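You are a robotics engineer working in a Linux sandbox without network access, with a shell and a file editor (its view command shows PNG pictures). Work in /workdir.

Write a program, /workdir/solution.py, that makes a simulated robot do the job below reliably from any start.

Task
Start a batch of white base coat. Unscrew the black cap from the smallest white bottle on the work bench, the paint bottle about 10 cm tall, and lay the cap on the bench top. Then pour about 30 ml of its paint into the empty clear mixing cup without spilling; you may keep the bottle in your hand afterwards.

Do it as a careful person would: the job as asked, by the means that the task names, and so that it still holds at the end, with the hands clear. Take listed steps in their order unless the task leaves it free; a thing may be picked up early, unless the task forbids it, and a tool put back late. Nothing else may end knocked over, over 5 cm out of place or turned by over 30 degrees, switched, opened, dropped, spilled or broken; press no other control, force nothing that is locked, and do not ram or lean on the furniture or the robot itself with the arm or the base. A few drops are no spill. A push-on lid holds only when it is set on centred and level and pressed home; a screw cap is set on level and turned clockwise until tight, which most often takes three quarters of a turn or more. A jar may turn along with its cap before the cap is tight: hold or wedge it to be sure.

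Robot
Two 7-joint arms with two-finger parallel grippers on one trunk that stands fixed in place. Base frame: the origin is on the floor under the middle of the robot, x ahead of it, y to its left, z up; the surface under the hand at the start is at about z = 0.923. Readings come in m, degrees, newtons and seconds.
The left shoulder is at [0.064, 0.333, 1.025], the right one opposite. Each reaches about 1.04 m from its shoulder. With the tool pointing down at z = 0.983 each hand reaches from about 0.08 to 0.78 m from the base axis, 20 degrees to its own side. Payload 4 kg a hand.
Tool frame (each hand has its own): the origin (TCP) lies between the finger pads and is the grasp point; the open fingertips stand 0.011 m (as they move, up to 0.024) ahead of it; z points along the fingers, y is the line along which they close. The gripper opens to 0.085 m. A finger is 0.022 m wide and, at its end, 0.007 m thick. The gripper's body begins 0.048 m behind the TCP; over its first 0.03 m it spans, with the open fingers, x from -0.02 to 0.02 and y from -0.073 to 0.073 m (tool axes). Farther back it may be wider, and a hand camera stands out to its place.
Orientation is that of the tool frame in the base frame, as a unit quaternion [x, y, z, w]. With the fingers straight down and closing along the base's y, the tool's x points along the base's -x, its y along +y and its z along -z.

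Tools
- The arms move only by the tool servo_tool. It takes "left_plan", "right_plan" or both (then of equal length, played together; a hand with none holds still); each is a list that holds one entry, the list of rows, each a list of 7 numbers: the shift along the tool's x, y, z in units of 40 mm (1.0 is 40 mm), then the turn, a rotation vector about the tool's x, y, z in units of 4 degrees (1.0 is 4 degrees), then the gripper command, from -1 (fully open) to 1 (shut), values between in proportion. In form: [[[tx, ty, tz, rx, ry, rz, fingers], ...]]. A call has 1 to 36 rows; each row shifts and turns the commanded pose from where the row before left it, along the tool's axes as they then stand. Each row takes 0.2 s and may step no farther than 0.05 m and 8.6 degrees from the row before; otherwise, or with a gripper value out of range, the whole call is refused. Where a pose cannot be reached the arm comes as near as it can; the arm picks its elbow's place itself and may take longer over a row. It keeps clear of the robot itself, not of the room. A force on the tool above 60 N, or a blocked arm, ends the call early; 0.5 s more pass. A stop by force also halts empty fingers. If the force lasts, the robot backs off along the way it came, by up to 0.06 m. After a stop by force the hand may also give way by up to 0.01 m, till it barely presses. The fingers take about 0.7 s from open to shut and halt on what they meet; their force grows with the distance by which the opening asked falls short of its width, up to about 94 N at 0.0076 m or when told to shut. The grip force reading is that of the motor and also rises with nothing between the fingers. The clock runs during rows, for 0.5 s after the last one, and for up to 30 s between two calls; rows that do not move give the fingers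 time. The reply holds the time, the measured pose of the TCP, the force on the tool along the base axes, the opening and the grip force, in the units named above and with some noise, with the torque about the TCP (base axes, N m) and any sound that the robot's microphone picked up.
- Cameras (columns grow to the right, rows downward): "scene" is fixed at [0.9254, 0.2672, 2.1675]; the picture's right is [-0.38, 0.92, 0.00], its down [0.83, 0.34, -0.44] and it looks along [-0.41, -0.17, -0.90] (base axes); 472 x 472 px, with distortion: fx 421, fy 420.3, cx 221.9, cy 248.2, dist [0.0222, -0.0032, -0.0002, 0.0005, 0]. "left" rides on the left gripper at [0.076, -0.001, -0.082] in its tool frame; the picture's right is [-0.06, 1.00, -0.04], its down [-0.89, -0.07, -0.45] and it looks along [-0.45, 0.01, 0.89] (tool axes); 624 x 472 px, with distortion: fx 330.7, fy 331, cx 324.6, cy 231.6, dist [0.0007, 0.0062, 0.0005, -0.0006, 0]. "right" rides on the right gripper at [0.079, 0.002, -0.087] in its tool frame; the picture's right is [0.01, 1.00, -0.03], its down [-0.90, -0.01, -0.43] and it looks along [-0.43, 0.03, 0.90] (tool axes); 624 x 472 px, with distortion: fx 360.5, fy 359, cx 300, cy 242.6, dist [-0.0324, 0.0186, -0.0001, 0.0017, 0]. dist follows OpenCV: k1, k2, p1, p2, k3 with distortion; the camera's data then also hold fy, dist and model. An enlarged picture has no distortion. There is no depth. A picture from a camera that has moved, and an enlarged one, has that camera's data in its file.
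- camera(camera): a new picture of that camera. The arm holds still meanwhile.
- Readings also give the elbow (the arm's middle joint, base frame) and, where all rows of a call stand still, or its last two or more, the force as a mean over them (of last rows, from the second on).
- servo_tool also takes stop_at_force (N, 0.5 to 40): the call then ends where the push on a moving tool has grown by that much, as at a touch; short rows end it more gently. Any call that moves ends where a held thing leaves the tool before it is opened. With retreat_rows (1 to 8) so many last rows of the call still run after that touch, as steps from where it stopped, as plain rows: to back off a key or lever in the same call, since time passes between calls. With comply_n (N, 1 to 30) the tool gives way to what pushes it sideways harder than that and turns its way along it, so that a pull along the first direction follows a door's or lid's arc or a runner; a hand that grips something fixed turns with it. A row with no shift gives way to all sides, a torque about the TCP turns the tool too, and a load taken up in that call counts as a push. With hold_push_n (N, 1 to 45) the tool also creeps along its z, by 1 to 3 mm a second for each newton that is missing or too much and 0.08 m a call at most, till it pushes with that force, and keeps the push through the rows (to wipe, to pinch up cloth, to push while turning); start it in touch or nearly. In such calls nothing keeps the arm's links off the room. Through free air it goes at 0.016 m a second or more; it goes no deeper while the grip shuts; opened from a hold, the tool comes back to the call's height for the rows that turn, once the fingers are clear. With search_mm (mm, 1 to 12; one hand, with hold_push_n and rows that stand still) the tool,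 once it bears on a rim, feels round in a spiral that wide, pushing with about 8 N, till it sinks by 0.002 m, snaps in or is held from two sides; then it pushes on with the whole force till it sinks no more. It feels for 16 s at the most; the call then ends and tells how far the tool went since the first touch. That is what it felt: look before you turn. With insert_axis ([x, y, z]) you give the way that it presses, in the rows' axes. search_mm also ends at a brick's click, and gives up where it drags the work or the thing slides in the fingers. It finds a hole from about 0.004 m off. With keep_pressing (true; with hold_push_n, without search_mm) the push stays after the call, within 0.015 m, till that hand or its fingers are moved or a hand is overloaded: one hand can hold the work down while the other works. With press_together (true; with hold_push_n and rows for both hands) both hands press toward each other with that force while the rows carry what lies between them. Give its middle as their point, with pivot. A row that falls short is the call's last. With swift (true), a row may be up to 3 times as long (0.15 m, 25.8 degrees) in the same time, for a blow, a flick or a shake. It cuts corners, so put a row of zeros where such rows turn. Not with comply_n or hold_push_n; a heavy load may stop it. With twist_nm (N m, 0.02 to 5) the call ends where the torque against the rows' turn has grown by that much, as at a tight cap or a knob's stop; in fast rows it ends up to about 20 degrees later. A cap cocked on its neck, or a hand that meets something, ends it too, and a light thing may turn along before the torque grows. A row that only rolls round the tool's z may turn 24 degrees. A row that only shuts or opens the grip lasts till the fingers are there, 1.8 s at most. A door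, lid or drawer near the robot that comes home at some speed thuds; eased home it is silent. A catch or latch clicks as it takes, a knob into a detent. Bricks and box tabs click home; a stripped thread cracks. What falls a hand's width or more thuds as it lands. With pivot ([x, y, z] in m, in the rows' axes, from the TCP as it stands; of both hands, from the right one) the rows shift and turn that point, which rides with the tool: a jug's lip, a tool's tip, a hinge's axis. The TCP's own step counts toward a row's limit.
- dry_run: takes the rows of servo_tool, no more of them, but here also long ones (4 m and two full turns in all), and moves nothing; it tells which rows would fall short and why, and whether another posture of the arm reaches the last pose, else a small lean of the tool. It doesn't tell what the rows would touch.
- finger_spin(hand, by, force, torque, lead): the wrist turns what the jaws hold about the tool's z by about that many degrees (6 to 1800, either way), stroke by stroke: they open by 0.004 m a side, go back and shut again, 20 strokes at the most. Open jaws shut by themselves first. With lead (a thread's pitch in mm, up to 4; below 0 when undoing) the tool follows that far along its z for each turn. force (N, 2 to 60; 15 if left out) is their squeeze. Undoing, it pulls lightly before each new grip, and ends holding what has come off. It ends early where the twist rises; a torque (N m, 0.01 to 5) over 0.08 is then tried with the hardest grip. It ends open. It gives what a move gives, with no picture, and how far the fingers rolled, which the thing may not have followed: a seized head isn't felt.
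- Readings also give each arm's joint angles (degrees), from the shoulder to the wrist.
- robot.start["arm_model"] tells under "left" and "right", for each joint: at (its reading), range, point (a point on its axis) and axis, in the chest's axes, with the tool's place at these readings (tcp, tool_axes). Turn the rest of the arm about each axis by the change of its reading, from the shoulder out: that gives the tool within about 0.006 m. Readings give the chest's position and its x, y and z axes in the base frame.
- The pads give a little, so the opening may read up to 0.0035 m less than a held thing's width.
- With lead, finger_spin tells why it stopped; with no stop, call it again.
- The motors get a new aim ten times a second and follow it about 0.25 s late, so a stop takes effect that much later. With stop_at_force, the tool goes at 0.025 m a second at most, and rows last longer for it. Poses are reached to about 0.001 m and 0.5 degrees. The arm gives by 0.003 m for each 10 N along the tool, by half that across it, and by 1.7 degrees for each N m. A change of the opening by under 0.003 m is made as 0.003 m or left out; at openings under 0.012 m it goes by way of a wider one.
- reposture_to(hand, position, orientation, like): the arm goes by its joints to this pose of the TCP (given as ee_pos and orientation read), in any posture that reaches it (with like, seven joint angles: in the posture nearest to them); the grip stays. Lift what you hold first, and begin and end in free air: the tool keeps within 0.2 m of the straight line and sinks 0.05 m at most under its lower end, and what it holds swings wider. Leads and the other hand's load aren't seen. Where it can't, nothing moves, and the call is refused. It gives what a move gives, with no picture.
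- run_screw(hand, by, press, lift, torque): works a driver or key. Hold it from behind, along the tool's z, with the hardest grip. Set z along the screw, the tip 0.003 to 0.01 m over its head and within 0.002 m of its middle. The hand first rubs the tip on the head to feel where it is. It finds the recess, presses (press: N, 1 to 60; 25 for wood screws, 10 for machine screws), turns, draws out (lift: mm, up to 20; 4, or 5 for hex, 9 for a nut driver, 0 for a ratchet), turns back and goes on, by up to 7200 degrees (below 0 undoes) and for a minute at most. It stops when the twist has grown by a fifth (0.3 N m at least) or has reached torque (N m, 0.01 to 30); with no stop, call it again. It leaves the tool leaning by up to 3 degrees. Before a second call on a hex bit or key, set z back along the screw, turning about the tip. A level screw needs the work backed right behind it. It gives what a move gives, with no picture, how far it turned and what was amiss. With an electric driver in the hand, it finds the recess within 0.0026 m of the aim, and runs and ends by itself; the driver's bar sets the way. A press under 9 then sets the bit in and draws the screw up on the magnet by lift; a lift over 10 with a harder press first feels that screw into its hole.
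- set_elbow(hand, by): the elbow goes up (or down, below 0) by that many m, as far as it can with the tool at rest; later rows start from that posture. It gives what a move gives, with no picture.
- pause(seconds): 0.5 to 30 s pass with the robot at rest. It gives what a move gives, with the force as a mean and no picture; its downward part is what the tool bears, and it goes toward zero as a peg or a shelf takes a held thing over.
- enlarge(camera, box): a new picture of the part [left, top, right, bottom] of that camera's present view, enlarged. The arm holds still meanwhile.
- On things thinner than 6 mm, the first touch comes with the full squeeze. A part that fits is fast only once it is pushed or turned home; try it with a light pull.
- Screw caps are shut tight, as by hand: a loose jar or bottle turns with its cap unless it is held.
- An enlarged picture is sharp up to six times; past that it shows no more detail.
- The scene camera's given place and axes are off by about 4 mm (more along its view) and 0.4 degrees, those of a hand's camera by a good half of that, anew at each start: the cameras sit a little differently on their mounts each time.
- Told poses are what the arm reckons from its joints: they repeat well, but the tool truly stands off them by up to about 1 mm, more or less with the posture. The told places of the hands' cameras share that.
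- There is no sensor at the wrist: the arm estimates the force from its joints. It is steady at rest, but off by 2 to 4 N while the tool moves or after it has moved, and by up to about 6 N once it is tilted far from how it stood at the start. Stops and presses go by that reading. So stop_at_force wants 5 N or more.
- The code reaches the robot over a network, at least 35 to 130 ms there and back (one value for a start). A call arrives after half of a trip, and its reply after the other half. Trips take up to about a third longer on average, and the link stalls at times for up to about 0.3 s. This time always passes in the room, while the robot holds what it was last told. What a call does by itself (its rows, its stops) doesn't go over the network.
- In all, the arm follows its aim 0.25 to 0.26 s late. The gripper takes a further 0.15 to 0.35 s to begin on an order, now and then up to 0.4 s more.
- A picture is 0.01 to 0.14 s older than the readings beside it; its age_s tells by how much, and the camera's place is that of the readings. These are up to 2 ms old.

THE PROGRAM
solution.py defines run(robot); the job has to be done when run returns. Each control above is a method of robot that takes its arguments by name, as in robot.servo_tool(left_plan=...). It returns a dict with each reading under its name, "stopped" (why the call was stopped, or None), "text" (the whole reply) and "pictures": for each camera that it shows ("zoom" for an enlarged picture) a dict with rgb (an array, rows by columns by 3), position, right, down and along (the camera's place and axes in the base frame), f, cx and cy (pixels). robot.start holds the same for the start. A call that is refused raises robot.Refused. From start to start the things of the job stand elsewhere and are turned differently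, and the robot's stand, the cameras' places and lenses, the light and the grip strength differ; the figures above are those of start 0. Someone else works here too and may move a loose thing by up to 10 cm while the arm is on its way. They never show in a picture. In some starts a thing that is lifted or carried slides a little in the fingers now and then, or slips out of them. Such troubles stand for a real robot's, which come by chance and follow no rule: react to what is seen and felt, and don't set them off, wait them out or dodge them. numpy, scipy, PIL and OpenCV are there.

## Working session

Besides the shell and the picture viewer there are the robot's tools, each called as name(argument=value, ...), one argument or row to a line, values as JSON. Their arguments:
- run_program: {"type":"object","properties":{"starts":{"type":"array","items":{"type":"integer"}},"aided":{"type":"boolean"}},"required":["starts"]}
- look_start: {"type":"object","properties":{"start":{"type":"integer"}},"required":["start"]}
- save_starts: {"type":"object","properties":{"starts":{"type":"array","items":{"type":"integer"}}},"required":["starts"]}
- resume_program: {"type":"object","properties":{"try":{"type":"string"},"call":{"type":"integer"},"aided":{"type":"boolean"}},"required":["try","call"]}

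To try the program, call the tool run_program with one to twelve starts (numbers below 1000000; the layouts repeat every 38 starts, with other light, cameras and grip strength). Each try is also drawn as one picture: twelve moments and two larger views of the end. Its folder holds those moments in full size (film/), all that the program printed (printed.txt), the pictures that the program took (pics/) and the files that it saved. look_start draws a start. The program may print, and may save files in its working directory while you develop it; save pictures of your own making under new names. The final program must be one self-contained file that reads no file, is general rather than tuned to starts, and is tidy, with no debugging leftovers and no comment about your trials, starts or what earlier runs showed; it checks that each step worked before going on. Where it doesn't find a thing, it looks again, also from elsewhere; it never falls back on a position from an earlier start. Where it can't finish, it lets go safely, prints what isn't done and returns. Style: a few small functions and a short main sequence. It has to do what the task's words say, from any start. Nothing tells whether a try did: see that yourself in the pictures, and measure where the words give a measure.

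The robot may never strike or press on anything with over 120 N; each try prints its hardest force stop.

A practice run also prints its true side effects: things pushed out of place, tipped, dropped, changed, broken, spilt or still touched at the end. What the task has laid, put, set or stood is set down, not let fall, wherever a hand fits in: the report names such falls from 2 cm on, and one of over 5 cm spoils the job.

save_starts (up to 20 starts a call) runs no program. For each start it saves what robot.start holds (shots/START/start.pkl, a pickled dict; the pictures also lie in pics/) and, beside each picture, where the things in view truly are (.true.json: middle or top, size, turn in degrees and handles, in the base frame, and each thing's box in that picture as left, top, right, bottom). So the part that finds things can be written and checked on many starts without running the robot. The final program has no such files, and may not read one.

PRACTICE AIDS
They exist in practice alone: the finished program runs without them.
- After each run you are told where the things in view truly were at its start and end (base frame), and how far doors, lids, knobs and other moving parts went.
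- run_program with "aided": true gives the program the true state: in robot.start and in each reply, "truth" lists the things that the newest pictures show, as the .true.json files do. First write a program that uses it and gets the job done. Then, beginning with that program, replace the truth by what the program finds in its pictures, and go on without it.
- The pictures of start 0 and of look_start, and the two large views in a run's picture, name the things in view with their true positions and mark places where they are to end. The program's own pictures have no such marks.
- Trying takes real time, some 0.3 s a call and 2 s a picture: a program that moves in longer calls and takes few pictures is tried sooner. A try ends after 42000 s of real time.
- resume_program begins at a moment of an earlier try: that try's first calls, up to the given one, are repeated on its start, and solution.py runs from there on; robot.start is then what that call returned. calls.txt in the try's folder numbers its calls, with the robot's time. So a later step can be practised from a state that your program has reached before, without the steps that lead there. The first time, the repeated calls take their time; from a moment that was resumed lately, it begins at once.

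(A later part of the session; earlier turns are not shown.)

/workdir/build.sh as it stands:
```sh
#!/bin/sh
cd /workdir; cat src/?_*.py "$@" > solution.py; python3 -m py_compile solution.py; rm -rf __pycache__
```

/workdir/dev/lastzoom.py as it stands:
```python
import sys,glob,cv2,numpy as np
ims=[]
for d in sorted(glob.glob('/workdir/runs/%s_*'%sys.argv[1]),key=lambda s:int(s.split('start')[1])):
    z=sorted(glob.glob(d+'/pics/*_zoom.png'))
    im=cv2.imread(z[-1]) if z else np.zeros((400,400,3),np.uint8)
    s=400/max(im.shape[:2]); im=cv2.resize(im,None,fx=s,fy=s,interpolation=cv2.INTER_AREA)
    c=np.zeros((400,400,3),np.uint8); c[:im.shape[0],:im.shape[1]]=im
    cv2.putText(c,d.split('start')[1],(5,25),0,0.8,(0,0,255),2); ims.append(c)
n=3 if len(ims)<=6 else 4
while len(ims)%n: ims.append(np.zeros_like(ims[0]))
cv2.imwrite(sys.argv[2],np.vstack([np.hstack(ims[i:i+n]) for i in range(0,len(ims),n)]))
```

View /workdir/runs/038_start1920/film.png

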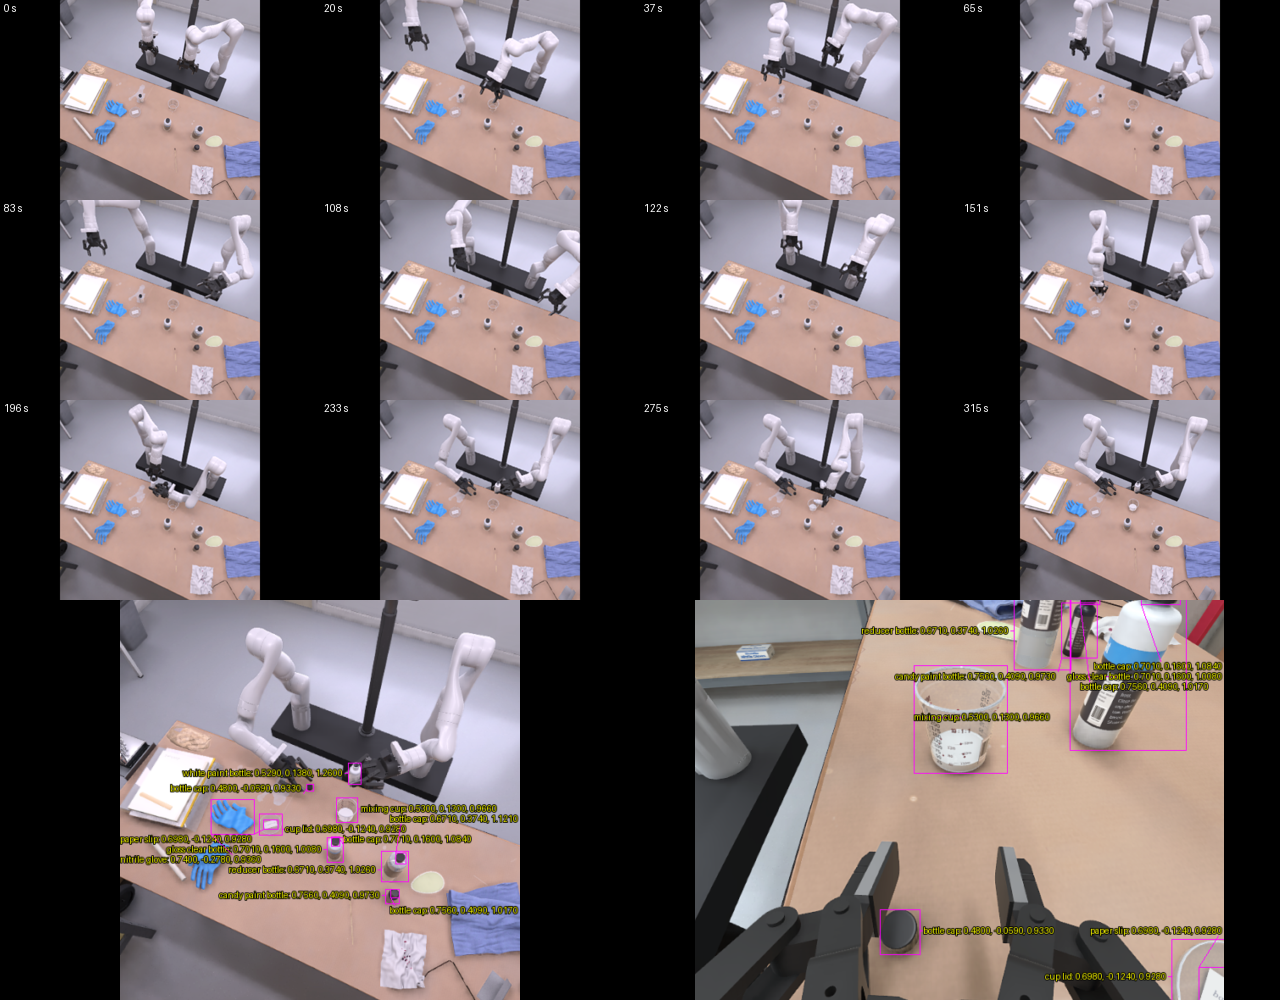

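View /workdir/dev/z038.png

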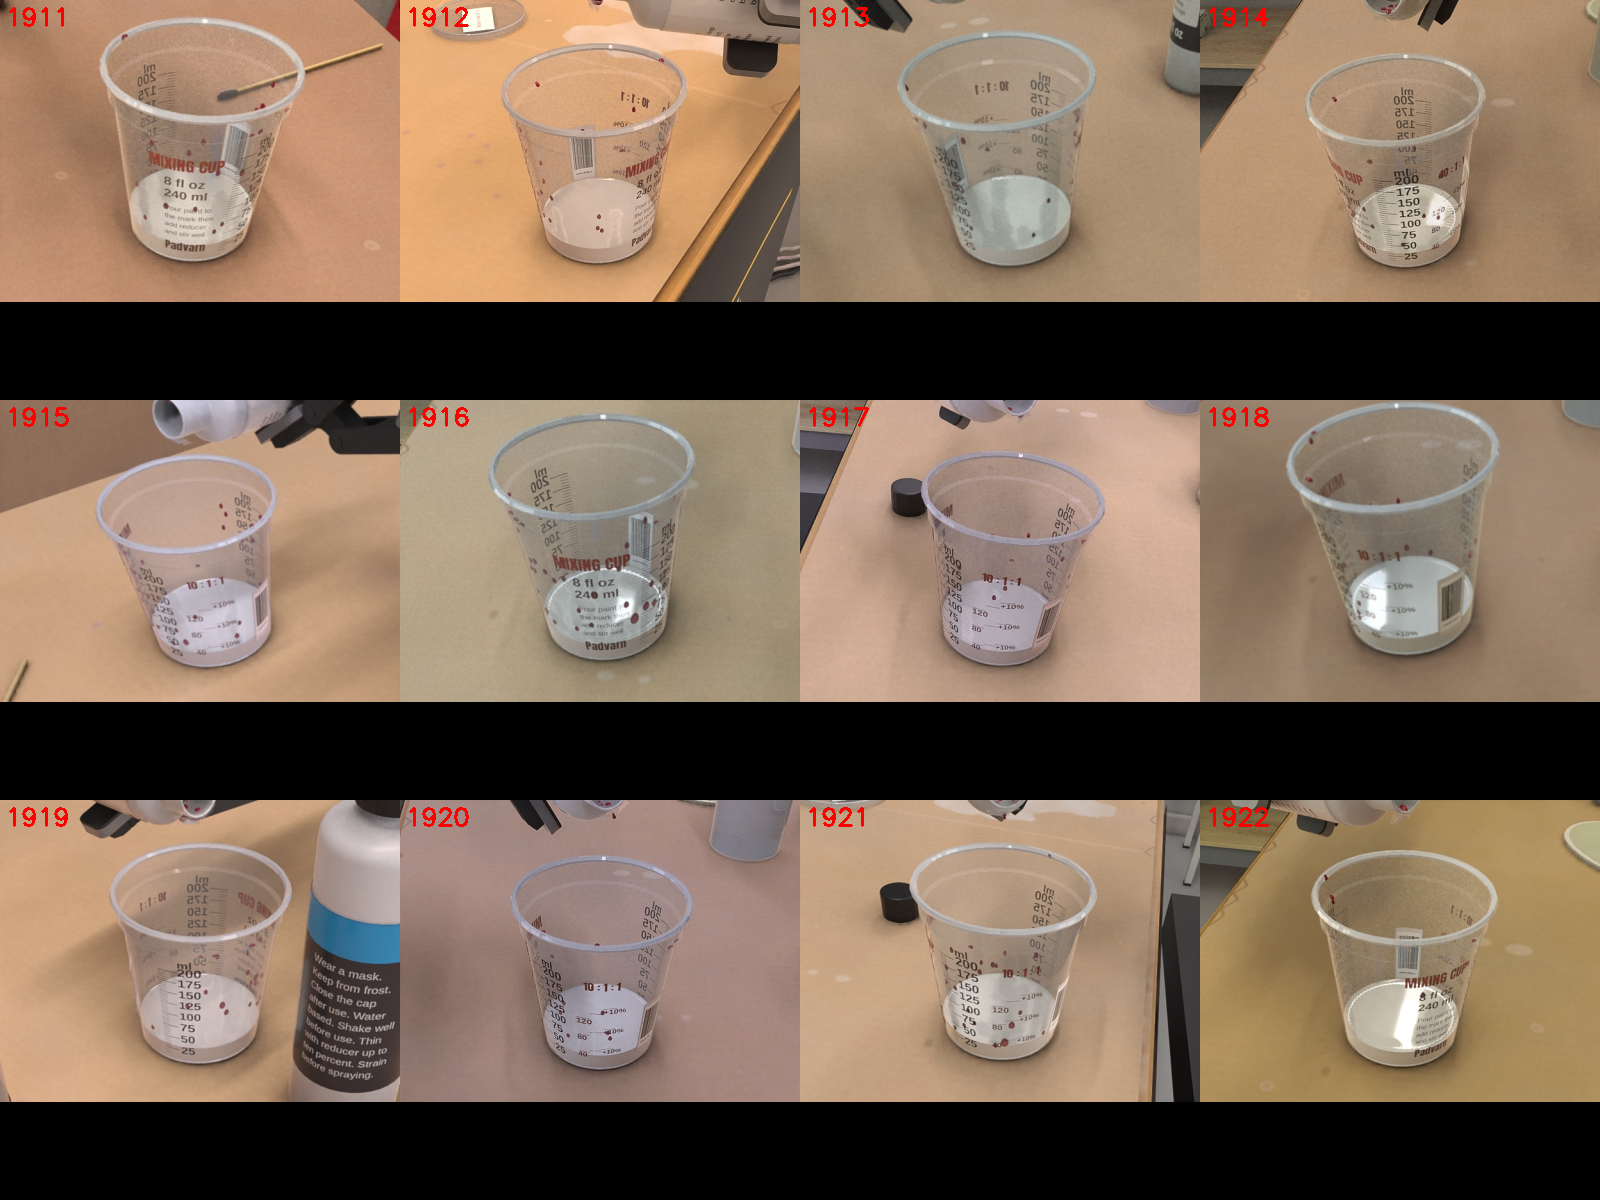

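run_program(
  starts=[1923,1925,655159,269853,779820,377951,835820,725985,990230,884388,777839,685704],
)

```text
start 1923: the program ran to its end; ended at 244 s after 133 calls; force stops 0; side effects: none; picture: runs/039_start1923/film.png
truly, at the start (base frame, m): white paint bottle middle [0.409, -0.041, 0.973], turned 138.0 degrees; work bench top top [0.583, 0.146, 0.925], turned -91.0 degrees; mixing cup middle [0.738, 0.127, 0.966], turned -20.0 degrees; bottle cap middle [0.409, -0.041, 1.017], turned 138.0 degrees; bottle cap middle [0.562, 0.163, 1.084], turned -41.0 degrees; gloss clear bottle middle [0.562, 0.163, 1.008], turned -41.0 degrees; paper slip middle [0.533, -0.113, 0.928], its own corners [[0.506, -0.101, 0.927], [0.538, -0.142, 0.927], [0.56, -0.124, 0.927], [0.528, -0.084, 0.927]], 100% lying open; cup lid middle [0.533, -0.113, 0.928], turned -91.0 degrees; bottle cap middle [0.555, 0.388, 1.121], turned -65.0 degrees; nitrile glove middle [0.562, -0.27, 0.936]; reducer bottle middle [0.555, 0.388, 1.026], turned -65.0 degrees
truly, at the end (base frame, m): white paint bottle middle [0.74, 0.137, 1.259], turned 157.0 degrees; work bench top top [0.583, 0.146, 0.925], turned -91.0 degrees; mixing cup middle [0.738, 0.127, 0.966], turned -20.0 degrees; paper slip middle [0.533, -0.113, 0.928], its own corners [[0.506, -0.101, 0.927], [0.538, -0.142, 0.927], [0.56, -0.124, 0.927], [0.528, -0.084, 0.927]], 100% lying open; cup lid middle [0.533, -0.113, 0.928], turned -91.0 degrees; nitrile glove middle [0.757, -0.258, 0.936]; bottle cap middle [0.562, 0.163, 1.084], turned -41.0 degrees; gloss clear bottle middle [0.562, 0.163, 1.008], turned -41.0 degrees; nitrile glove middle [0.562, -0.27, 0.936]; bottle cap middle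 [0.382, 0.035, 0.933], turned -6.0 degrees; bottle cap middle [0.555, 0.388, 1.121], turned -65.0 degrees; cotton swab middle [0.78, 0.333, 0.926], turned -57.0 degrees; masking film roll middle [0.799, -0.415, 0.934], turned -23.0 degrees; reducer bottle middle [0.555, 0.388, 1.026], turned -65.0 degrees; candy paint bottle middle [0.647, 0.421, 0.973], turned -53.0 degrees
Done: the cap lies on the bench and the cup holds 29 ml.

start 1925: the program ran to its end; ended at 231 s after 130 calls; force stops 0; side effects: none; picture: runs/039_start1925/film.png
truly, at the start (base frame, m): white paint bottle middle [0.477, -0.259, 0.96], turned 163.0 degrees; work bench top top [0.589, 0.118, 0.912], turned -90.0 degrees; mixing cup middle [0.417, 0.132, 0.953], turned -150.0 degrees; bottle cap middle [0.564, 0.148, 1.071], turned -137.0 degrees; bottle cap middle [0.477, -0.259, 1.004], turned 163.0 degrees; gloss clear bottle middle [0.564, 0.148, 0.995], turned -137.0 degrees; bottle cap middle [0.561, 0.339, 1.108], turned -63.0 degrees; nitrile glove middle [0.581, -0.299, 0.923]; paper slip middle [0.548, -0.142, 0.915], its own corners [[0.52, -0.131, 0.914], [0.554, -0.171, 0.914], [0.575, -0.153, 0.914], [0.541, -0.113, 0.914]], 100% lying open; cup lid middle [0.548, -0.142, 0.915], turned -90.0 degrees; reducer bottle middle [0.561, 0.339, 1.013], turned -63.0 degrees; plastic bag middle [0.333, -0.65, 0.946]; tracing pad middle [0.558, -0.571, 0.951], turned -81.0 degrees; sketch pad middle [0.566, -0.581, 0.961], turned -83.0 degrees; wrapped panel pack middle [0.556, -0.571, 0.93], turned -84.0 degrees
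truly, at the end (base frame, m): white paint bottle middle [0.42, 0.141, 1.247], turned -141.0 degrees; work bench top top [0.589, 0.118, 0.912], turned -90.0 degrees; mixing cup middle [0.417, 0.132, 0.953], turned -150.0 degrees; bottle cap middle [0.398, -0.081, 0.92], turned 48.0 degrees; paper slip middle [0.548, -0.142, 0.915], its own corners [[0.52, -0.131, 0.914], [0.554, -0.171, 0.914], [0.575, -0.153, 0.914], [0.541, -0.113, 0.914]], 100% lying open; cup lid middle [0.548, -0.142, 0.915], turned -90.0 degrees; bottle cap middle [0.564, 0.148, 1.071], turned -137.0 degrees; gloss clear bottle middle [0.564, 0.148, 0.995], turned -137.0 degrees; bottle cap middle [0.561, 0.339, 1.108], turned -63.0 degrees; nitrile glove middle [0.581, -0.299, 0.923]; reducer bottle middle [0.561, 0.339, 1.013], turned -63.0 degrees; bottle cap middle [0.634, 0.384, 1.004], turned -142.0 degrees; nitrile glove middle [0.776, -0.281, 0.923]; candy paint bottle middle [0.634, 0.384, 0.96], turned -142.0 degrees
Done: the cap lies on the bench and the cup holds 30 ml.

start 655159: the program ran to its end; ended at 246 s after 130 calls; force stops 0; side effects: none; picture: runs/039_start655159/film.png
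truly, at the start (base frame, m): white paint bottle middle [0.433, 0.042, 0.971], turned -40.0 degrees; work bench top top [0.648, -0.088, 0.923], turned 94.0 degrees; mixing cup middle [0.817, -0.081, 0.964], turned -95.0 degrees; bottle cap middle [0.433, 0.042, 1.015], turned -40.0 degrees; cotton swab middle [0.416, -0.185, 0.925], turned 165.0 degrees; nitrile glove middle [0.44, 0.299, 0.934]; bottle cap middle [0.681, -0.092, 1.082], turned 108.0 degrees; bottle cap middle [0.697, -0.304, 1.119], turned 58.0 degrees; bottle cap middle [0.618, -0.374, 1.015], turned 78.0 degrees; masking film roll middle [0.384, 0.451, 0.933], turned 162.0 degrees; gloss clear bottle middle [0.681, -0.092, 1.006], turned 108.0 degrees; paper slip middle [0.675, 0.173, 0.926], its own corners [[0.703, 0.164, 0.925], [0.668, 0.202, 0.925], [0.647, 0.182, 0.925], [0.683, 0.145, 0.925]], 100% lying open; nitrile glove middle [0.633, 0.328, 0.934]; cup lid middle [0.675, 0.173, 0.926], turned 94.0 degrees; candy paint bottle middle [0.618, -0.374, 0.971], turned 78.0 degrees; paper towel middle [0.457, -0.47, 0.934], its own corners [[0.562, -0.516, 0.93], [0.517, -0.382, 0.927], [0.351, -0.418, 0.924], [0.401, -0.562, 0.923]], 82% lying open
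truly, at the end (base frame, m): white paint bottle middle [0.824, -0.075, 1.255], turned -30.0 degrees; work bench top top [0.648, -0.088, 0.923], turned 94.0 degrees; mixing cup middle [0.817, -0.081, 0.964], turned -95.0 degrees; bottle cap middle [0.697, -0.304, 1.119], turned 58.0 degrees; bottle cap middle [0.618, -0.374, 1.015], turned 78.0 degrees; reducer bottle middle [0.697, -0.304, 1.024], turned 58.0 degrees; candy paint bottle middle [0.618, -0.374, 0.971], turned 78.0 degrees; bottle cap middle [0.681, -0.092, 1.082], turned 108.0 degrees; gloss clear bottle middle [0.681, -0.092, 1.006], turned 108.0 degrees; sanding pad middle [0.673, -0.456, 0.925], turned 176.0 degrees; cotton swab middle [0.416, -0.185, 0.925], turned 165.0 degrees; paper towel middle [0.457, -0.47, 0.934], its own corners [[0.562, -0.516, 0.93], [0.517, -0.382, 0.927], [0.351, -0.418, 0.924], [0.401, -0.562, 0.923]], 82% lying open; bottle cap middle [0.481, -0.019, 0.931], turned -177.0 degrees; right glasses arm middle [0.461, -0.569, 0.929], turned to -0.0 degrees (shut 84.0, open 0.0); reading glasses middle [0.476, -0.658, 0.938], turned 52.0 degrees; paper slip middle [0.675, 0.173, 0.926], its own corners [[0.703, 0.164, 0.925], [0.668, 0.202, 0.925], [0.647, 0.182, 0.925], [0.683, 0.145, 0.925]], 100% lying open
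truly, parts that move: right glasses arm turns from 84 (shut) to 0 (open) degrees: -0 at the start, -0 to -0 on the way, -0 at the end
Done: the cap lies on the bench and the cup holds 30 ml.

start 269853: the program ran to its end; ended at 249 s after 127 calls; force stops 0; side effects: none; picture: runs/039_start269853/film.png
truly, at the start (base frame, m): white paint bottle middle [0.431, 0.127, 0.96], turned 60.0 degrees; work bench top top [0.571, 0.114, 0.912], turned -96.0 degrees; mixing cup middle [0.742, 0.107, 0.953], turned -140.0 degrees; bottle cap middle [0.558, 0.351, 1.108], turned -117.0 degrees; bottle cap middle [0.524, 0.139, 1.071], turned -116.0 degrees; bottle cap middle [0.431, 0.127, 1.004], turned 60.0 degrees; reducer bottle middle [0.558, 0.351, 1.013], turned -117.0 degrees; gloss clear bottle middle [0.524, 0.139, 0.995], turned -116.0 degrees; paper slip middle [0.503, -0.14, 0.915], its own corners [[0.476, -0.126, 0.914], [0.506, -0.169, 0.914], [0.529, -0.153, 0.914], [0.5, -0.111, 0.914]], 100% lying open; cup lid middle [0.503, -0.14, 0.915], turned -96.0 degrees; bottle cap middle [0.657, 0.375, 1.004], turned -148.0 degrees; nitrile glove middle [0.52, -0.299, 0.923]; candy paint bottle middle [0.657, 0.375, 0.96], turned -148.0 degrees; sanding pad middle [0.608, 0.478, 0.914], turned -91.0 degrees
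truly, at the end (base frame, m): white paint bottle middle [0.745, 0.1, 1.244], turned -21.0 degrees; work bench top top [0.571, 0.114, 0.912], turned -96.0 degrees; mixing cup middle [0.742, 0.107, 0.953], turned -140.0 degrees; bottle cap middle [0.657, 0.375, 1.004], turned -148.0 degrees; bottle cap middle [0.558, 0.351, 1.108], turned -117.0 degrees; reducer bottle middle [0.558, 0.351, 1.013], turned -117.0 degrees; candy paint bottle middle [0.657, 0.375, 0.96], turned -148.0 degrees; sanding pad middle [0.608, 0.478, 0.914], turned -91.0 degrees; paper towel middle [0.82, 0.461, 0.922], its own corners [[0.724, 0.523, 0.919], [0.748, 0.383, 0.916], [0.916, 0.393, 0.912], [0.89, 0.543, 0.912]], 82% lying open; cotton swab middle [0.732, 0.249, 0.913], turned -45.0 degrees; bottle cap middle [0.524, 0.139, 1.071], turned -116.0 degrees; gloss clear bottle middle [0.524, 0.139, 0.995], turned -116.0 degrees; right glasses arm middle [0.883, 0.544, 0.918], turned to -0.0 degrees (shut 84.0, open 0.0); reading glasses middle [0.836, 0.618, 0.926], turned -106.0 degrees; light towel middle [0.594, 0.708, 0.919], its own corners [[0.444, 0.801, 0.914], [0.561, 0.567, 0.913], [0.758, 0.62, 0.913], [0.657, 0.85, 0.924]], 52% lying open; left glasses arm middle [0.915, 0.656, 0.918], turned to 0.0 degrees (shut 86.0, open 0.0)
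truly, parts that move: right glasses arm turns from 84 (shut) to 0 (open) degrees: -0 at the start, -0 to -0 on the way, -0 at the end; left glasses arm turns from 86 (shut) to 0 (open) degrees: 0 at the start, 0 to 0 on the way, 0 at the end
Done: the cap lies on the bench and the cup holds 29 ml.

start 779820: the program ran to its end; ended at 298 s after 167 calls; force stops 0; side effects: none; picture: runs/039_start779820/film.png
truly, at the start (base frame, m): white paint bottle middle [0.62, -0.195, 0.959], turned 101.0 degrees; work bench top top [0.58, 0.08, 0.911], turned -91.0 degrees; mixing cup middle [0.387, 0.181, 0.952], turned 110.0 degrees; bottle cap middle [0.541, 0.101, 1.07], turned -46.0 degrees; gloss clear bottle middle [0.541, 0.101, 0.994], turned -46.0 degrees; bottle cap middle [0.559, 0.314, 1.107], turned -142.0 degrees; paper slip middle [0.531, -0.179, 0.914], its own corners [[0.504, -0.167, 0.913], [0.536, -0.207, 0.913], [0.558, -0.19, 0.913], [0.526, -0.15, 0.913]], 100% lying open; bottle cap middle [0.62, -0.195, 1.003], turned 101.0 degrees; cup lid middle [0.531, -0.178, 0.914], turned -91.0 degrees; reducer bottle middle [0.559, 0.314, 1.012], turned -142.0 degrees; nitrile glove middle [0.56, -0.336, 0.922]
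truly, at the end (base frame, m): white paint bottle middle [0.38, 0.187, 1.241], turned 151.0 degrees; work bench top top [0.58, 0.08, 0.911], turned -91.0 degrees; mixing cup middle [0.387, 0.181, 0.952], turned 110.0 degrees; bottle cap middle [0.38, -0.1, 0.919], turned -21.0 degrees; gloss clear bottle middle [0.541, 0.101, 0.994], turned -46.0 degrees; bottle cap middle [0.541, 0.101, 1.07], turned -46.0 degrees; paper slip middle [0.531, -0.179, 0.914], its own corners [[0.504, -0.167, 0.913], [0.536, -0.207, 0.913], [0.558, -0.19, 0.913], [0.526, -0.15, 0.913]], 100% lying open; cup lid middle [0.531, -0.178, 0.914], turned -91.0 degrees; bottle cap middle [0.559, 0.314, 1.107], turned -142.0 degrees; reducer bottle middle [0.559, 0.314, 1.012], turned -142.0 degrees; nitrile glove middle [0.56, -0.336, 0.922]; bottle cap middle [0.646, 0.365, 1.003], turned -163.0 degrees; candy paint bottle middle [0.646, 0.365, 0.959], turned -163.0 degrees; sanding pad middle [0.538, 0.431, 0.913], turned -65.0 degrees
Starting over: the right hand has lost what it held.
Done: the cap lies on the bench and the cup holds 29 ml.

start 377951: the program ran to its end; ended at 233 s after 118 calls; force stops 0; side effects: none; picture: runs/039_start377951/film.png
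truly, at the start (base frame, m): white paint bottle middle [0.405, 0.021, 0.966], turned 15.0 degrees; work bench top top [0.552, 0.131, 0.917], turned -89.0 degrees; mixing cup middle [0.396, 0.212, 0.959], turned -10.0 degrees; bottle cap middle [0.405, 0.021, 1.009], turned 15.0 degrees; bottle cap middle [0.52, 0.141, 1.076], turned -31.0 degrees; bottle cap middle [0.514, 0.361, 1.113], turned -123.0 degrees; gloss clear bottle middle [0.52, 0.141, 1.0], turned -31.0 degrees; reducer bottle middle [0.514, 0.361, 1.019], turned -123.0 degrees; paper slip middle [0.514, -0.129, 0.92], its own corners [[0.486, -0.119, 0.92], [0.52, -0.158, 0.92], [0.541, -0.139, 0.92], [0.507, -0.1, 0.92]], 100% lying open; cup lid middle [0.514, -0.129, 0.921], turned -89.0 degrees; nitrile glove middle [0.55, -0.285, 0.928]; bottle cap middle [0.588, 0.403, 1.009], turned -60.0 degrees; candy paint bottle middle [0.588, 0.403, 0.966], turned -60.0 degrees
truly, at the end (base frame, m): white paint bottle middle [0.394, 0.196, 1.237], turned 6.0 degrees; work bench top top [0.552, 0.131, 0.917], turned -89.0 degrees; mixing cup middle [0.396, 0.212, 0.959], turned -10.0 degrees; bottle cap middle [0.52, 0.141, 1.076], turned -31.0 degrees; reducer bottle middle [0.514, 0.361, 1.019], turned -123.0 degrees; bottle cap middle [0.514, 0.361, 1.113], turned -123.0 degrees; gloss clear bottle middle [0.52, 0.141, 1.0], turned -31.0 degrees; bottle cap middle [0.588, 0.403, 1.009], turned -60.0 degrees; sanding pad middle [0.547, 0.507, 0.919], turned -69.0 degrees; candy paint bottle middle [0.588, 0.403, 0.966], turned -60.0 degrees; bottle cap middle [0.379, -0.06, 0.926], turned -25.0 degrees; light towel middle [0.506, 0.724, 0.924], its own corners [[0.347, 0.799, 0.919], [0.49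, 0.58, 0.919], [0.679, 0.655, 0.919], [0.552, 0.873, 0.929]], 52% lying open; cotton swab middle [0.704, 0.231, 0.919], turned 4.0 degrees
Done: the cap lies on the bench and the cup holds 31 ml.

start 835820: the program ran to its end; ended at 273 s after 153 calls; force stops 0; side effects: none; picture: runs/039_start835820/film.png
truly, at the start (base frame, m): white paint bottle middle [0.402, -0.209, 0.96], turned 111.0 degrees; work bench top top [0.603, 0.113, 0.912], turned -94.0 degrees; mixing cup middle [0.676, 0.098, 0.953], turned -124.0 degrees; bottle cap middle [0.576, 0.145, 1.071], turned -81.0 degrees; bottle cap middle [0.402, -0.209, 1.004], turned 111.0 degrees; gloss clear bottle middle [0.576, 0.145, 0.995], turned -81.0 degrees; bottle cap middle [0.573, 0.346, 1.108], turned -46.0 degrees; nitrile glove middle [0.567, -0.302, 0.923]; paper slip middle [0.544, -0.144, 0.915], its own corners [[0.517, -0.131, 0.914], [0.548, -0.173, 0.914], [0.571, -0.156, 0.914], [0.54, -0.115, 0.914]], 100% lying open; cup lid middle [0.544, -0.144, 0.915], turned -94.0 degrees; reducer bottle middle [0.573, 0.346, 1.013], turned -46.0 degrees; tracing pad middle [0.525, -0.576, 0.949], turned -86.0 degrees; sketch pad middle [0.532, -0.586, 0.96], turned -87.0 degrees; wrapped panel pack middle [0.524, -0.572, 0.929], turned -88.0 degrees; plastic bag middle [0.296, -0.636, 0.946]; bottle cap middle [0.663, 0.381, 1.004], turned -165.0 degrees
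truly, at the end (base frame, m): white paint bottle middle [0.683, 0.091, 1.238], turned 111.0 degrees; work bench top top [0.603, 0.113, 0.912], turned -94.0 degrees; mixing cup middle [0.676, 0.098, 0.953], turned -124.0 degrees; bottle cap middle [0.663, 0.381, 1.004], turned -165.0 degrees; bottle cap middle [0.573, 0.346, 1.108], turned -46.0 degrees; candy paint bottle middle [0.663, 0.381, 0.96], turned -165.0 degrees; reducer bottle middle [0.573, 0.346, 1.013], turned -46.0 degrees; bottle cap middle [0.576, 0.145, 1.071], turned -81.0 degrees; sanding pad middle [0.62, 0.474, 0.914], turned -27.0 degrees; paper towel middle [0.84, 0.468, 0.923], its own corners [[0.741, 0.527, 0.919], [0.77, 0.388, 0.916], [0.938, 0.403, 0.912], [0.906, 0.552, 0.912]], 82% lying open; gloss clear bottle middle [0.576, 0.145, 0.995], turned -81.0 degrees; right glasses arm middle [0.848, 0.566, 0.918], turned to -0.0 degrees (shut 84.0, open 0.0); cotton swab middle [0.839, 0.189, 0.914], turned 7.0 degrees; reading glasses middle [0.844, 0.657, 0.927], turned -136.0 degrees; light towel middle [0.605, 0.707, 0.919], its own corners [[0.452, 0.795, 0.914], [0.577, 0.565, 0.914], [0.772, 0.625, 0.914], [0.662, 0.852, 0.924]], 52% lying open; left glasses arm middle [0.935, 0.651, 0.918], turned to -0.0 degrees (shut 86.0, open 0.0)
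truly, parts that move: right glasses arm turns from 84 (shut) to 0 (open) degrees: -0 at the start, -0 to -0 on the way, -0 at the end; left glasses arm turns from 86 (shut) to 0 (open) degrees: -0 at the start, -0 to -0 on the way, -0 at the end
Looking again: the left hand has lost what it held.
Done: the cap lies on the bench and the cup holds 29 ml.

start 725985: the program ran to its end; ended at 239 s after 127 calls; force stops 0; side effects: none; picture: runs/039_start725985/film.png
truly, at the start (base frame, m): white paint bottle middle [0.792, -0.135, 0.964], turned 22.0 degrees; work bench top top [0.554, 0.12, 0.916], turned -91.0 degrees; mixing cup middle [0.673, 0.092, 0.957], turned -58.0 degrees; bottle cap middle [0.515, 0.136, 1.075], turned -103.0 degrees; gloss clear bottle middle [0.515, 0.136, 0.999], turned -103.0 degrees; bottle cap middle [0.543, 0.348, 1.112], turned -121.0 degrees; paper slip middle [0.505, -0.139, 0.919], its own corners [[0.478, -0.127, 0.918], [0.511, -0.168, 0.918], [0.532, -0.15, 0.918], [0.5, -0.11, 0.918]], 100% lying open; cup lid middle [0.505, -0.139, 0.919], turned -91.0 degrees; reducer bottle middle [0.543, 0.348, 1.017], turned -121.0 degrees; nitrile glove middle [0.535, -0.296, 0.927]; bottle cap middle [0.606, 0.391, 1.008], turned -84.0 degrees
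truly, at the end (base frame, m): white paint bottle middle [0.675, 0.105, 1.24], turned 62.0 degrees; work bench top top [0.554, 0.12, 0.916], turned -91.0 degrees; mixing cup middle [0.673, 0.092, 0.957], turned -58.0 degrees; paper slip middle [0.505, -0.139, 0.919], its own corners [[0.478, -0.127, 0.918], [0.511, -0.168, 0.918], [0.532, -0.15, 0.918], [0.5, -0.11, 0.918]], 100% lying open; cup lid middle [0.505, -0.139, 0.919], turned -91.0 degrees; bottle cap middle [0.515, 0.136, 1.075], turned -103.0 degrees; nitrile glove middle [0.73, -0.283, 0.927]; nitrile glove middle [0.535, -0.296, 0.927]; gloss clear bottle middle [0.515, 0.136, 0.999], turned -103.0 degrees; bottle cap middle [0.543, 0.348, 1.112], turned -121.0 degrees; cotton swab middle [0.715, 0.193, 0.918], turned 17.0 degrees; bottle cap middle [0.302, -0.082, 0.924], turned -100.0 degrees; reducer bottle middle [0.543, 0.348, 1.017], turned -121.0 degrees; bottle cap middle [0.606, 0.391, 1.008], turned -84.0 degrees; masking film roll middle [0.772, -0.44, 0.925], turned -23.0 degrees; candy paint bottle middle [0.606, 0.391, 0.964], turned -84.0 degrees
Done: the cap lies on the bench and the cup holds 34 ml.

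start 990230: the program ran to its end; ended at 272 s after 147 calls; force stops 0; side effects: none; picture: runs/039_start990230/film.png
truly, at the start (base frame, m): white paint bottle middle [0.438, 0.141, 0.967], turned 139.0 degrees; work bench top top [0.604, -0.129, 0.919], turned 94.0 degrees; mixing cup middle [0.831, -0.138, 0.96], turned -25.0 degrees; bottle cap middle [0.438, 0.141, 1.01], turned 139.0 degrees; nitrile glove middle [0.394, 0.257, 0.93]; bottle cap middle [0.637, -0.137, 1.077], turned 136.0 degrees; cotton swab middle [0.357, -0.267, 0.92], turned 146.0 degrees; masking film roll middle [0.338, 0.41, 0.927], turned 162.0 degrees; gloss clear bottle middle [0.637, -0.137, 1.001], turned 136.0 degrees; bottle cap middle [0.639, -0.347, 1.114], turned 39.0 degrees; nitrile glove middle [0.587, 0.287, 0.929]; bottle cap middle [0.581, -0.401, 1.01], turned 115.0 degrees; reducer bottle middle [0.639, -0.347, 1.02], turned 39.0 degrees; paper slip middle [0.63, 0.133, 0.922], its own corners [[0.658, 0.124, 0.921], [0.622, 0.161, 0.921], [0.602, 0.142, 0.921], [0.638, 0.104, 0.921]], 100% lying open; cup lid middle [0.63, 0.133, 0.922], turned 94.0 degrees; candy paint bottle middle [0.581, -0.401, 0.967], turned 115.0 degrees
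truly, at the end (base frame, m): white paint bottle middle [0.831, -0.145, 1.253], turned 90.0 degrees; work bench top top [0.604, -0.129, 0.919], turned 94.0 degrees; mixing cup middle [0.831, -0.138, 0.96], turned -25.0 degrees; paper slip middle [0.63, 0.133, 0.922], its own corners [[0.658, 0.124, 0.921], [0.622, 0.161, 0.921], [0.602, 0.142, 0.921], [0.638, 0.104, 0.921]], 100% lying open; cup lid middle [0.63, 0.133, 0.922], turned 94.0 degrees; gloss clear bottle middle [0.637, -0.137, 1.001], turned 136.0 degrees; bottle cap middle [0.637, -0.137, 1.077], turned 136.0 degrees; nitrile glove middle [0.587, 0.287, 0.929]; reducer bottle middle [0.639, -0.347, 1.02], turned 39.0 degrees; bottle cap middle [0.399, 0.059, 0.927], turned 46.0 degrees; bottle cap middle [0.581, -0.401, 1.01], turned 115.0 degrees; nitrile glove middle [0.394, 0.257, 0.93]; candy paint bottle middle [0.581, -0.401, 0.967], turned 115.0 degrees
truly, parts that move: right glasses arm turns from 84 (shut) to 0 (open) degrees: 0 at the start, 0 to 0 on the way, 0 at the end
Looking again: the left hand has lost what it held.
Done: the cap lies on the bench and the cup holds 32 ml.

start 884388: the program ran to its end; ended at 253 s after 139 calls; force stops 0; side effects: none; picture: runs/039_start884388/film.png
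truly, at the start (base frame, m): white paint bottle middle [0.484, 0.157, 0.96], turned -4.0 degrees; work bench top top [0.595, -0.103, 0.912], turned 96.0 degrees; mixing cup middle [0.78, -0.119, 0.953], turned -142.0 degrees; bottle cap middle [0.632, -0.131, 1.071], turned 144.0 degrees; bottle cap middle [0.484, 0.157, 1.004], turned -4.0 degrees; nitrile glove middle [0.368, 0.273, 0.923]; gloss clear bottle middle [0.632, -0.131, 0.995], turned 144.0 degrees; cotton swab middle [0.452, -0.301, 0.914], turned 115.0 degrees; masking film roll middle [0.305, 0.422, 0.92], turned 164.0 degrees; bottle cap middle [0.656, -0.342, 1.108], turned 95.0 degrees; bottle cap middle [0.582, -0.397, 1.004], turned 136.0 degrees; reducer bottle middle [0.656, -0.342, 1.013], turned 95.0 degrees; nitrile glove middle [0.559, 0.312, 0.923]; candy paint bottle middle [0.582, -0.397, 0.96], turned 136.0 degrees
truly, at the end (base frame, m): white paint bottle middle [0.788, -0.111, 1.247], turned 10.0 degrees; work bench top top [0.595, -0.103, 0.912], turned 96.0 degrees; mixing cup middle [0.78, -0.119, 0.953], turned -142.0 degrees; bottle cap middle [0.656, -0.342, 1.108], turned 95.0 degrees; bottle cap middle [0.582, -0.397, 1.004], turned 136.0 degrees; reducer bottle middle [0.656, -0.342, 1.013], turned 95.0 degrees; candy paint bottle middle [0.582, -0.397, 0.96], turned 136.0 degrees; bottle cap middle [0.632, -0.131, 1.071], turned 144.0 degrees; gloss clear bottle middle [0.632, -0.131, 0.995], turned 144.0 degrees; sanding pad middle [0.632, -0.469, 0.914], turned -169.0 degrees; paper towel middle [0.424, -0.494, 0.923], its own corners [[0.531, -0.535, 0.919], [0.479, -0.403, 0.916], [0.316, -0.448, 0.912], [0.373, -0.589, 0.912]], 82% lying open; right glasses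 arm middle [0.433, -0.593, 0.918], turned to -0.0 degrees (shut 84.0, open 0.0); reading glasses middle [0.452, -0.68, 0.926], turned 54.0 degrees; light towel middle [0.697, -0.689, 0.919], its own corners [[0.863, -0.749, 0.914], [0.7, -0.544, 0.914], [0.518, -0.637, 0.914], [0.665, -0.841, 0.924]], 52% lying open; bottle cap middle [0.401, 0.059, 0.92], turned -157.0 degrees; paper slip middle [0.609, 0.159, 0.915], its own corners [[0.638, 0.152, 0.914], [0.6, 0.187, 0.914], [0.581, 0.167, 0.914], [0.618, 0.131, 0.914]], 100% lying open
truly, parts that move: right glasses arm turns from 84 (shut) to 0 (open) degrees: -0 at the start, -0 to -0 on the way, -0 at the end
Done: the cap lies on the bench and the cup holds 30 ml.

start 777839: the program ran to its end; ended at 244 s after 125 calls; force stops 0; side effects: none; picture: runs/039_start777839/film.png
truly, at the start (base frame, m): white paint bottle middle [0.366, -0.123, 0.978], turned -50.0 degrees; work bench top top [0.586, 0.112, 0.93], turned -91.0 degrees; mixing cup middle [0.361, -0.028, 0.971], turned -29.0 degrees; bottle cap middle [0.55, 0.142, 1.089], turned -149.0 degrees; bottle cap middle [0.366, -0.123, 1.022], turned -50.0 degrees; gloss clear bottle middle [0.55, 0.142, 1.013], turned -149.0 degrees; bottle cap middle [0.556, 0.355, 1.126], turned -123.0 degrees; reducer bottle middle [0.556, 0.355, 1.031], turned -123.0 degrees; paper slip middle [0.537, -0.146, 0.933], its own corners [[0.51, -0.135, 0.932], [0.543, -0.175, 0.932], [0.565, -0.158, 0.932], [0.532, -0.117, 0.932]], 100% lying open; cup lid middle [0.537, -0.146, 0.933], turned -91.0 degrees; nitrile glove middle [0.567, -0.304, 0.941]
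truly, at the end (base frame, m): white paint bottle middle [0.44, 0.046, 0.978], turned -62.0 degrees; work bench top top [0.586, 0.112, 0.93], turned -91.0 degrees; mixing cup middle [0.361, -0.028, 0.971], turned -29.0 degrees; bottle cap middle [0.55, 0.142, 1.089], turned -149.0 degrees; bottle cap middle [0.299, 0.1, 0.938], turned 60.0 degrees; gloss clear bottle middle [0.55, 0.142, 1.013], turned -149.0 degrees; bottle cap middle [0.556, 0.355, 1.126], turned -123.0 degrees; reducer bottle middle [0.556, 0.355, 1.031], turned -123.0 degrees; bottle cap middle [0.647, 0.393, 1.022], turned -87.0 degrees; paper slip middle [0.537, -0.146, 0.933], its own corners [[0.51, -0.135, 0.932], [0.543, -0.175, 0.932], [0.565, -0.158, 0.932], [0.532, -0.117, 0.932]], 100% lying open; cup lid middle [0.537, -0.146, 0.933], turned -91.0 degrees; candy paint bottle middle [0.647, 0.393, 0.978], turned -87.0 degrees; sanding pad middle [0.603, 0.47, 0.932], turned 10.0 degrees; cotton swab middle [0.757, 0.27, 0.931], turned -55.0 degrees; nitrile glove middle [0.567, -0.304, 0.941]
Not done: pour the paint; the left hand did not arrive (out of reach).

start 685704: the program ran to its end; ended at 230 s after 125 calls; force stops 0; side effects: none; picture: runs/039_start685704/film.png
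truly, at the start (base frame, m): white paint bottle middle [0.635, -0.044, 0.966], turned -149.0 degrees; work bench top top [0.547, 0.135, 0.917], turned -90.0 degrees; mixing cup middle [0.425, -0.022, 0.958], turned 22.0 degrees; bottle cap middle [0.518, 0.148, 1.076], turned -117.0 degrees; gloss clear bottle middle [0.518, 0.148, 1.0], turned -117.0 degrees; bottle cap middle [0.51, 0.364, 1.113], turned -139.0 degrees; reducer bottle middle [0.51, 0.364, 1.019], turned -139.0 degrees; paper slip middle [0.504, -0.124, 0.92], its own corners [[0.476, -0.113, 0.919], [0.51, -0.153, 0.919], [0.531, -0.135, 0.919], [0.498, -0.095, 0.919]], 100% lying open; cup lid middle [0.504, -0.124, 0.92], turned -90.0 degrees; nitrile glove middle [0.536, -0.281, 0.928]; bottle cap middle [0.635, -0.044, 1.009], turned -149.0 degrees; bottle cap middle [0.586, 0.408, 1.009], turned -139.0 degrees; candy paint bottle middle [0.586, 0.408, 0.966], turned -139.0 degrees
truly, at the end (base frame, m): white paint bottle middle [0.419, -0.017, 1.245], turned -101.0 degrees; work bench top top [0.547, 0.135, 0.917], turned -90.0 degrees; mixing cup middle [0.425, -0.022, 0.958], turned 22.0 degrees; paper slip middle [0.504, -0.124, 0.92], its own corners [[0.476, -0.113, 0.919], [0.51, -0.153, 0.919], [0.531, -0.135, 0.919], [0.498, -0.095, 0.919]], 100% lying open; cup lid middle [0.504, -0.124, 0.92], turned -90.0 degrees; nitrile glove middle [0.536, -0.281, 0.928]; bottle cap middle [0.28, -0.08, 0.926], turned 30.0 degrees; bottle cap middle [0.518, 0.148, 1.076], turned -117.0 degrees; gloss clear bottle middle [0.518, 0.148, 1.0], turned -117.0 degrees; nitrile glove middle [0.731, -0.264, 0.929]; tracing pad middle [0.511, -0.559, 0.954], turned -83.0 degrees; wrapped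 panel pack middle [0.509, -0.553, 0.934], turned -84.0 degrees; sketch pad middle [0.518, -0.569, 0.965], turned -84.0 degrees; bottle cap middle [0.51, 0.364, 1.113], turned -139.0 degrees; stir stick middle [0.605, -0.572, 0.974], turned -94.0 degrees; plastic bag middle [0.286, -0.63, 0.951]
Done: the cap lies on the bench and the cup holds 29 ml.
```

```bash
cd /workdir && sed -n 55,125p runs/039_start777839/calls.txt | tr '\n' ';'; echo; ls runs/039_start777839/pics/*.png | tail -12 | xargs -n1 basename | tr '\n' ' '; echo; cat dev/harness.py; python3 dev/lastzoom.py 039 dev/z039.png
```

```text
55 93.0 s servo_tool;56 95.1 s servo_tool;57 122.4 s finger_spin;58 123.4 s servo_tool;59 124.9 s servo_tool;60 129.6 s servo_tool;61 133.1 s servo_tool;62 134.3 s servo_tool;63 137.1 s servo_tool;64 137.2 s dry_run;65 139.8 s servo_tool;66 142.5 s servo_tool;67 144.1 s servo_tool;68 145.2 s servo_tool;69 145.3 s camera;70 150.8 s servo_tool;71 153.7 s servo_tool;72 153.8 s dry_run;73 153.8 s dry_run;74 158.2 s servo_tool;75 162.0 s servo_tool;76 162.0 s camera;77 162.1 s enlarge;78 162.2 s enlarge;79 170.0 s servo_tool;80 171.2 s servo_tool;81 172.2 s servo_tool;82 174.2 s pause;83 174.2 s enlarge;84 175.1 s servo_tool;85 177.1 s pause;86 177.2 s enlarge;87 178.1 s servo_tool;88 180.2 s pause;89 180.2 s enlarge;90 181.2 s servo_tool;91 183.3 s pause;92 183.3 s enlarge;93 184.1 s servo_tool;94 186.2 s pause;95 186.2 s enlarge;96 187.2 s servo_tool;97 189.3 s pause;98 189.3 s enlarge;99 190.2 s servo_tool;100 192.2 s pause;101 192.3 s enlarge;102 193.3 s servo_tool;103 195.4 s pause;104 195.4 s enlarge;105 196.4 s servo_tool;106 197.5 s servo_tool;107 205.2 s servo_tool;108 207.8 s servo_tool;109 209.3 s servo_tool;110 212.2 s servo_tool;111 216.6 s servo_tool;112 218.6 s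 servo_tool;113 222.8 s servo_tool;114 224.3 s servo_tool;115 226.1 s servo_tool;116 228.3 s servo_tool;117 230.3 s servo_tool;118 233.0 s servo_tool;119 233.2 s dry_run;120 235.7 s servo_tool;121 238.3 s servo_tool;122 239.7 s servo_tool;123 240.8 s servo_tool;124 242.4 s servo_tool;125 244.3 s servo_tool;
086_right.png 095_right.png 096_zoom.png 097_zoom.png 103_zoom.png 106_zoom.png 109_zoom.png 113_zoom.png 116_zoom.png 119_zoom.png 123_zoom.png 126_zoom.png 


# ======== dev harness
np.set_printoptions(precision=4,suppress=True,linewidth=200,legacy='1.25')
_R={}
def log(*a):
    with open('log.txt','a') as f: print(round(_R.get('r',{}).get('time',0),1),*a,file=f)
def _wrap(name,owner=None,show=lambda r:r):
    f=getattr(owner,name) if owner else globals()[name]
    def g(*a,**k):
        try: r=f(*a,**k)
        except Exception as e: log(name,'RAISED',repr(e)); raise
        log(name,show(r)); return r
    setattr(owner,name,g) if owner else globals().__setitem__(name,g)
for _n in ('camera_error','fit_cap','fit_cup','slide_seen','paint_ml','meeting_place','set_down','hand_over','unscrew'): _wrap(_n)
for _n in ('bottle','cup','loose_cap','fallen_bottle'): _wrap(_n,Survey)
_wrap('capped_things',Survey,lambda r:r.round(3).tolist())
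_call=Hand.call
def _c(self,tool,**k):
    _R['r']=self.readings; r=_call(self,tool,**k)
    if tool not in ('dry_run','camera','enlarge','pause'):
        log('   ',tool,self.name,self.pose[:3,3],'tilt',round(np.degrees(np.arccos(min(self.pose[2,0],1))),1),'gap',self.gap,np.round(self.readings[self.name+'_joint angles']).astype(int),'elbow',self.readings[self.name+'_elbow'][2],'F',self.readings[self.name+'_grip_force'],[(round(1000*(t['centre'][2]-self.pose[2,3])),t.get('tilt')) for t in r.get('truth',[]) if t['name']=='white paint bottle'],r.get('stopped') or '')
    return r
Hand.call=_c
_feasible=feasible
def feasible(hand,plans,*a):
    def p():
        for room,path,res in plans:
            L=plans.gi_frame.f_locals; yield room,path,(res,{k:L[k] for k in ('dip','yaw','swing','squint','distance') if k in L},round(float(room),3),bool(hand.at_ease(path)))
    for res,*info in _feasible(hand,p(),*a): log('choose',plans.__name__,hand.name,info); yield res
import json as _json, pickle as _pickle
_T={}; _V=[]
_pic=Hand.picture
def _p(self):
    p=_pic(self)
    for t in self.readings.get('truth',[]):
        _T.setdefault(t['name'],t)
    log('  truth',[(t['name'][:8],t['centre'],t.get('tilt')) for t in self.readings.get('truth',[]) if t['name'] in ('white paint bottle','mixing cup')])
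    _V.append((self.name,self.pose,self.camera_error,p['position'])); _pickle.dump(_V,open('poses.pkl','wb')); _json.dump(_T,open('seen.json','w')); return p
Hand.picture=_p
```

View /workdir/runs/039_start777839/film.png

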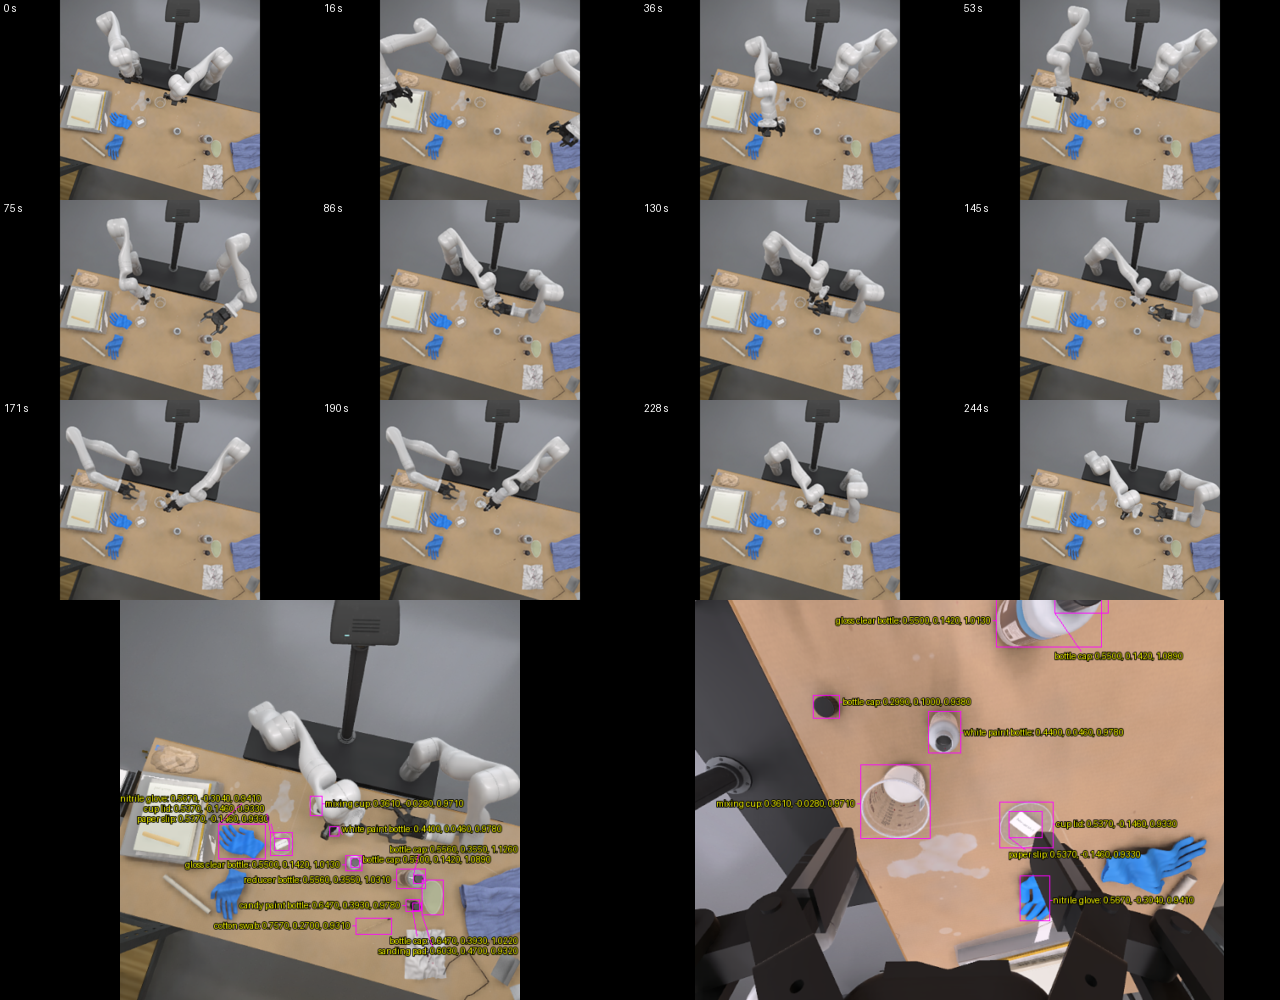

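```bash
cd /workdir && cmp solution.py dev/final_036.py && ./build.sh dev/harness.py && wc -l solution.py
```

```text
1087 solution.py
```

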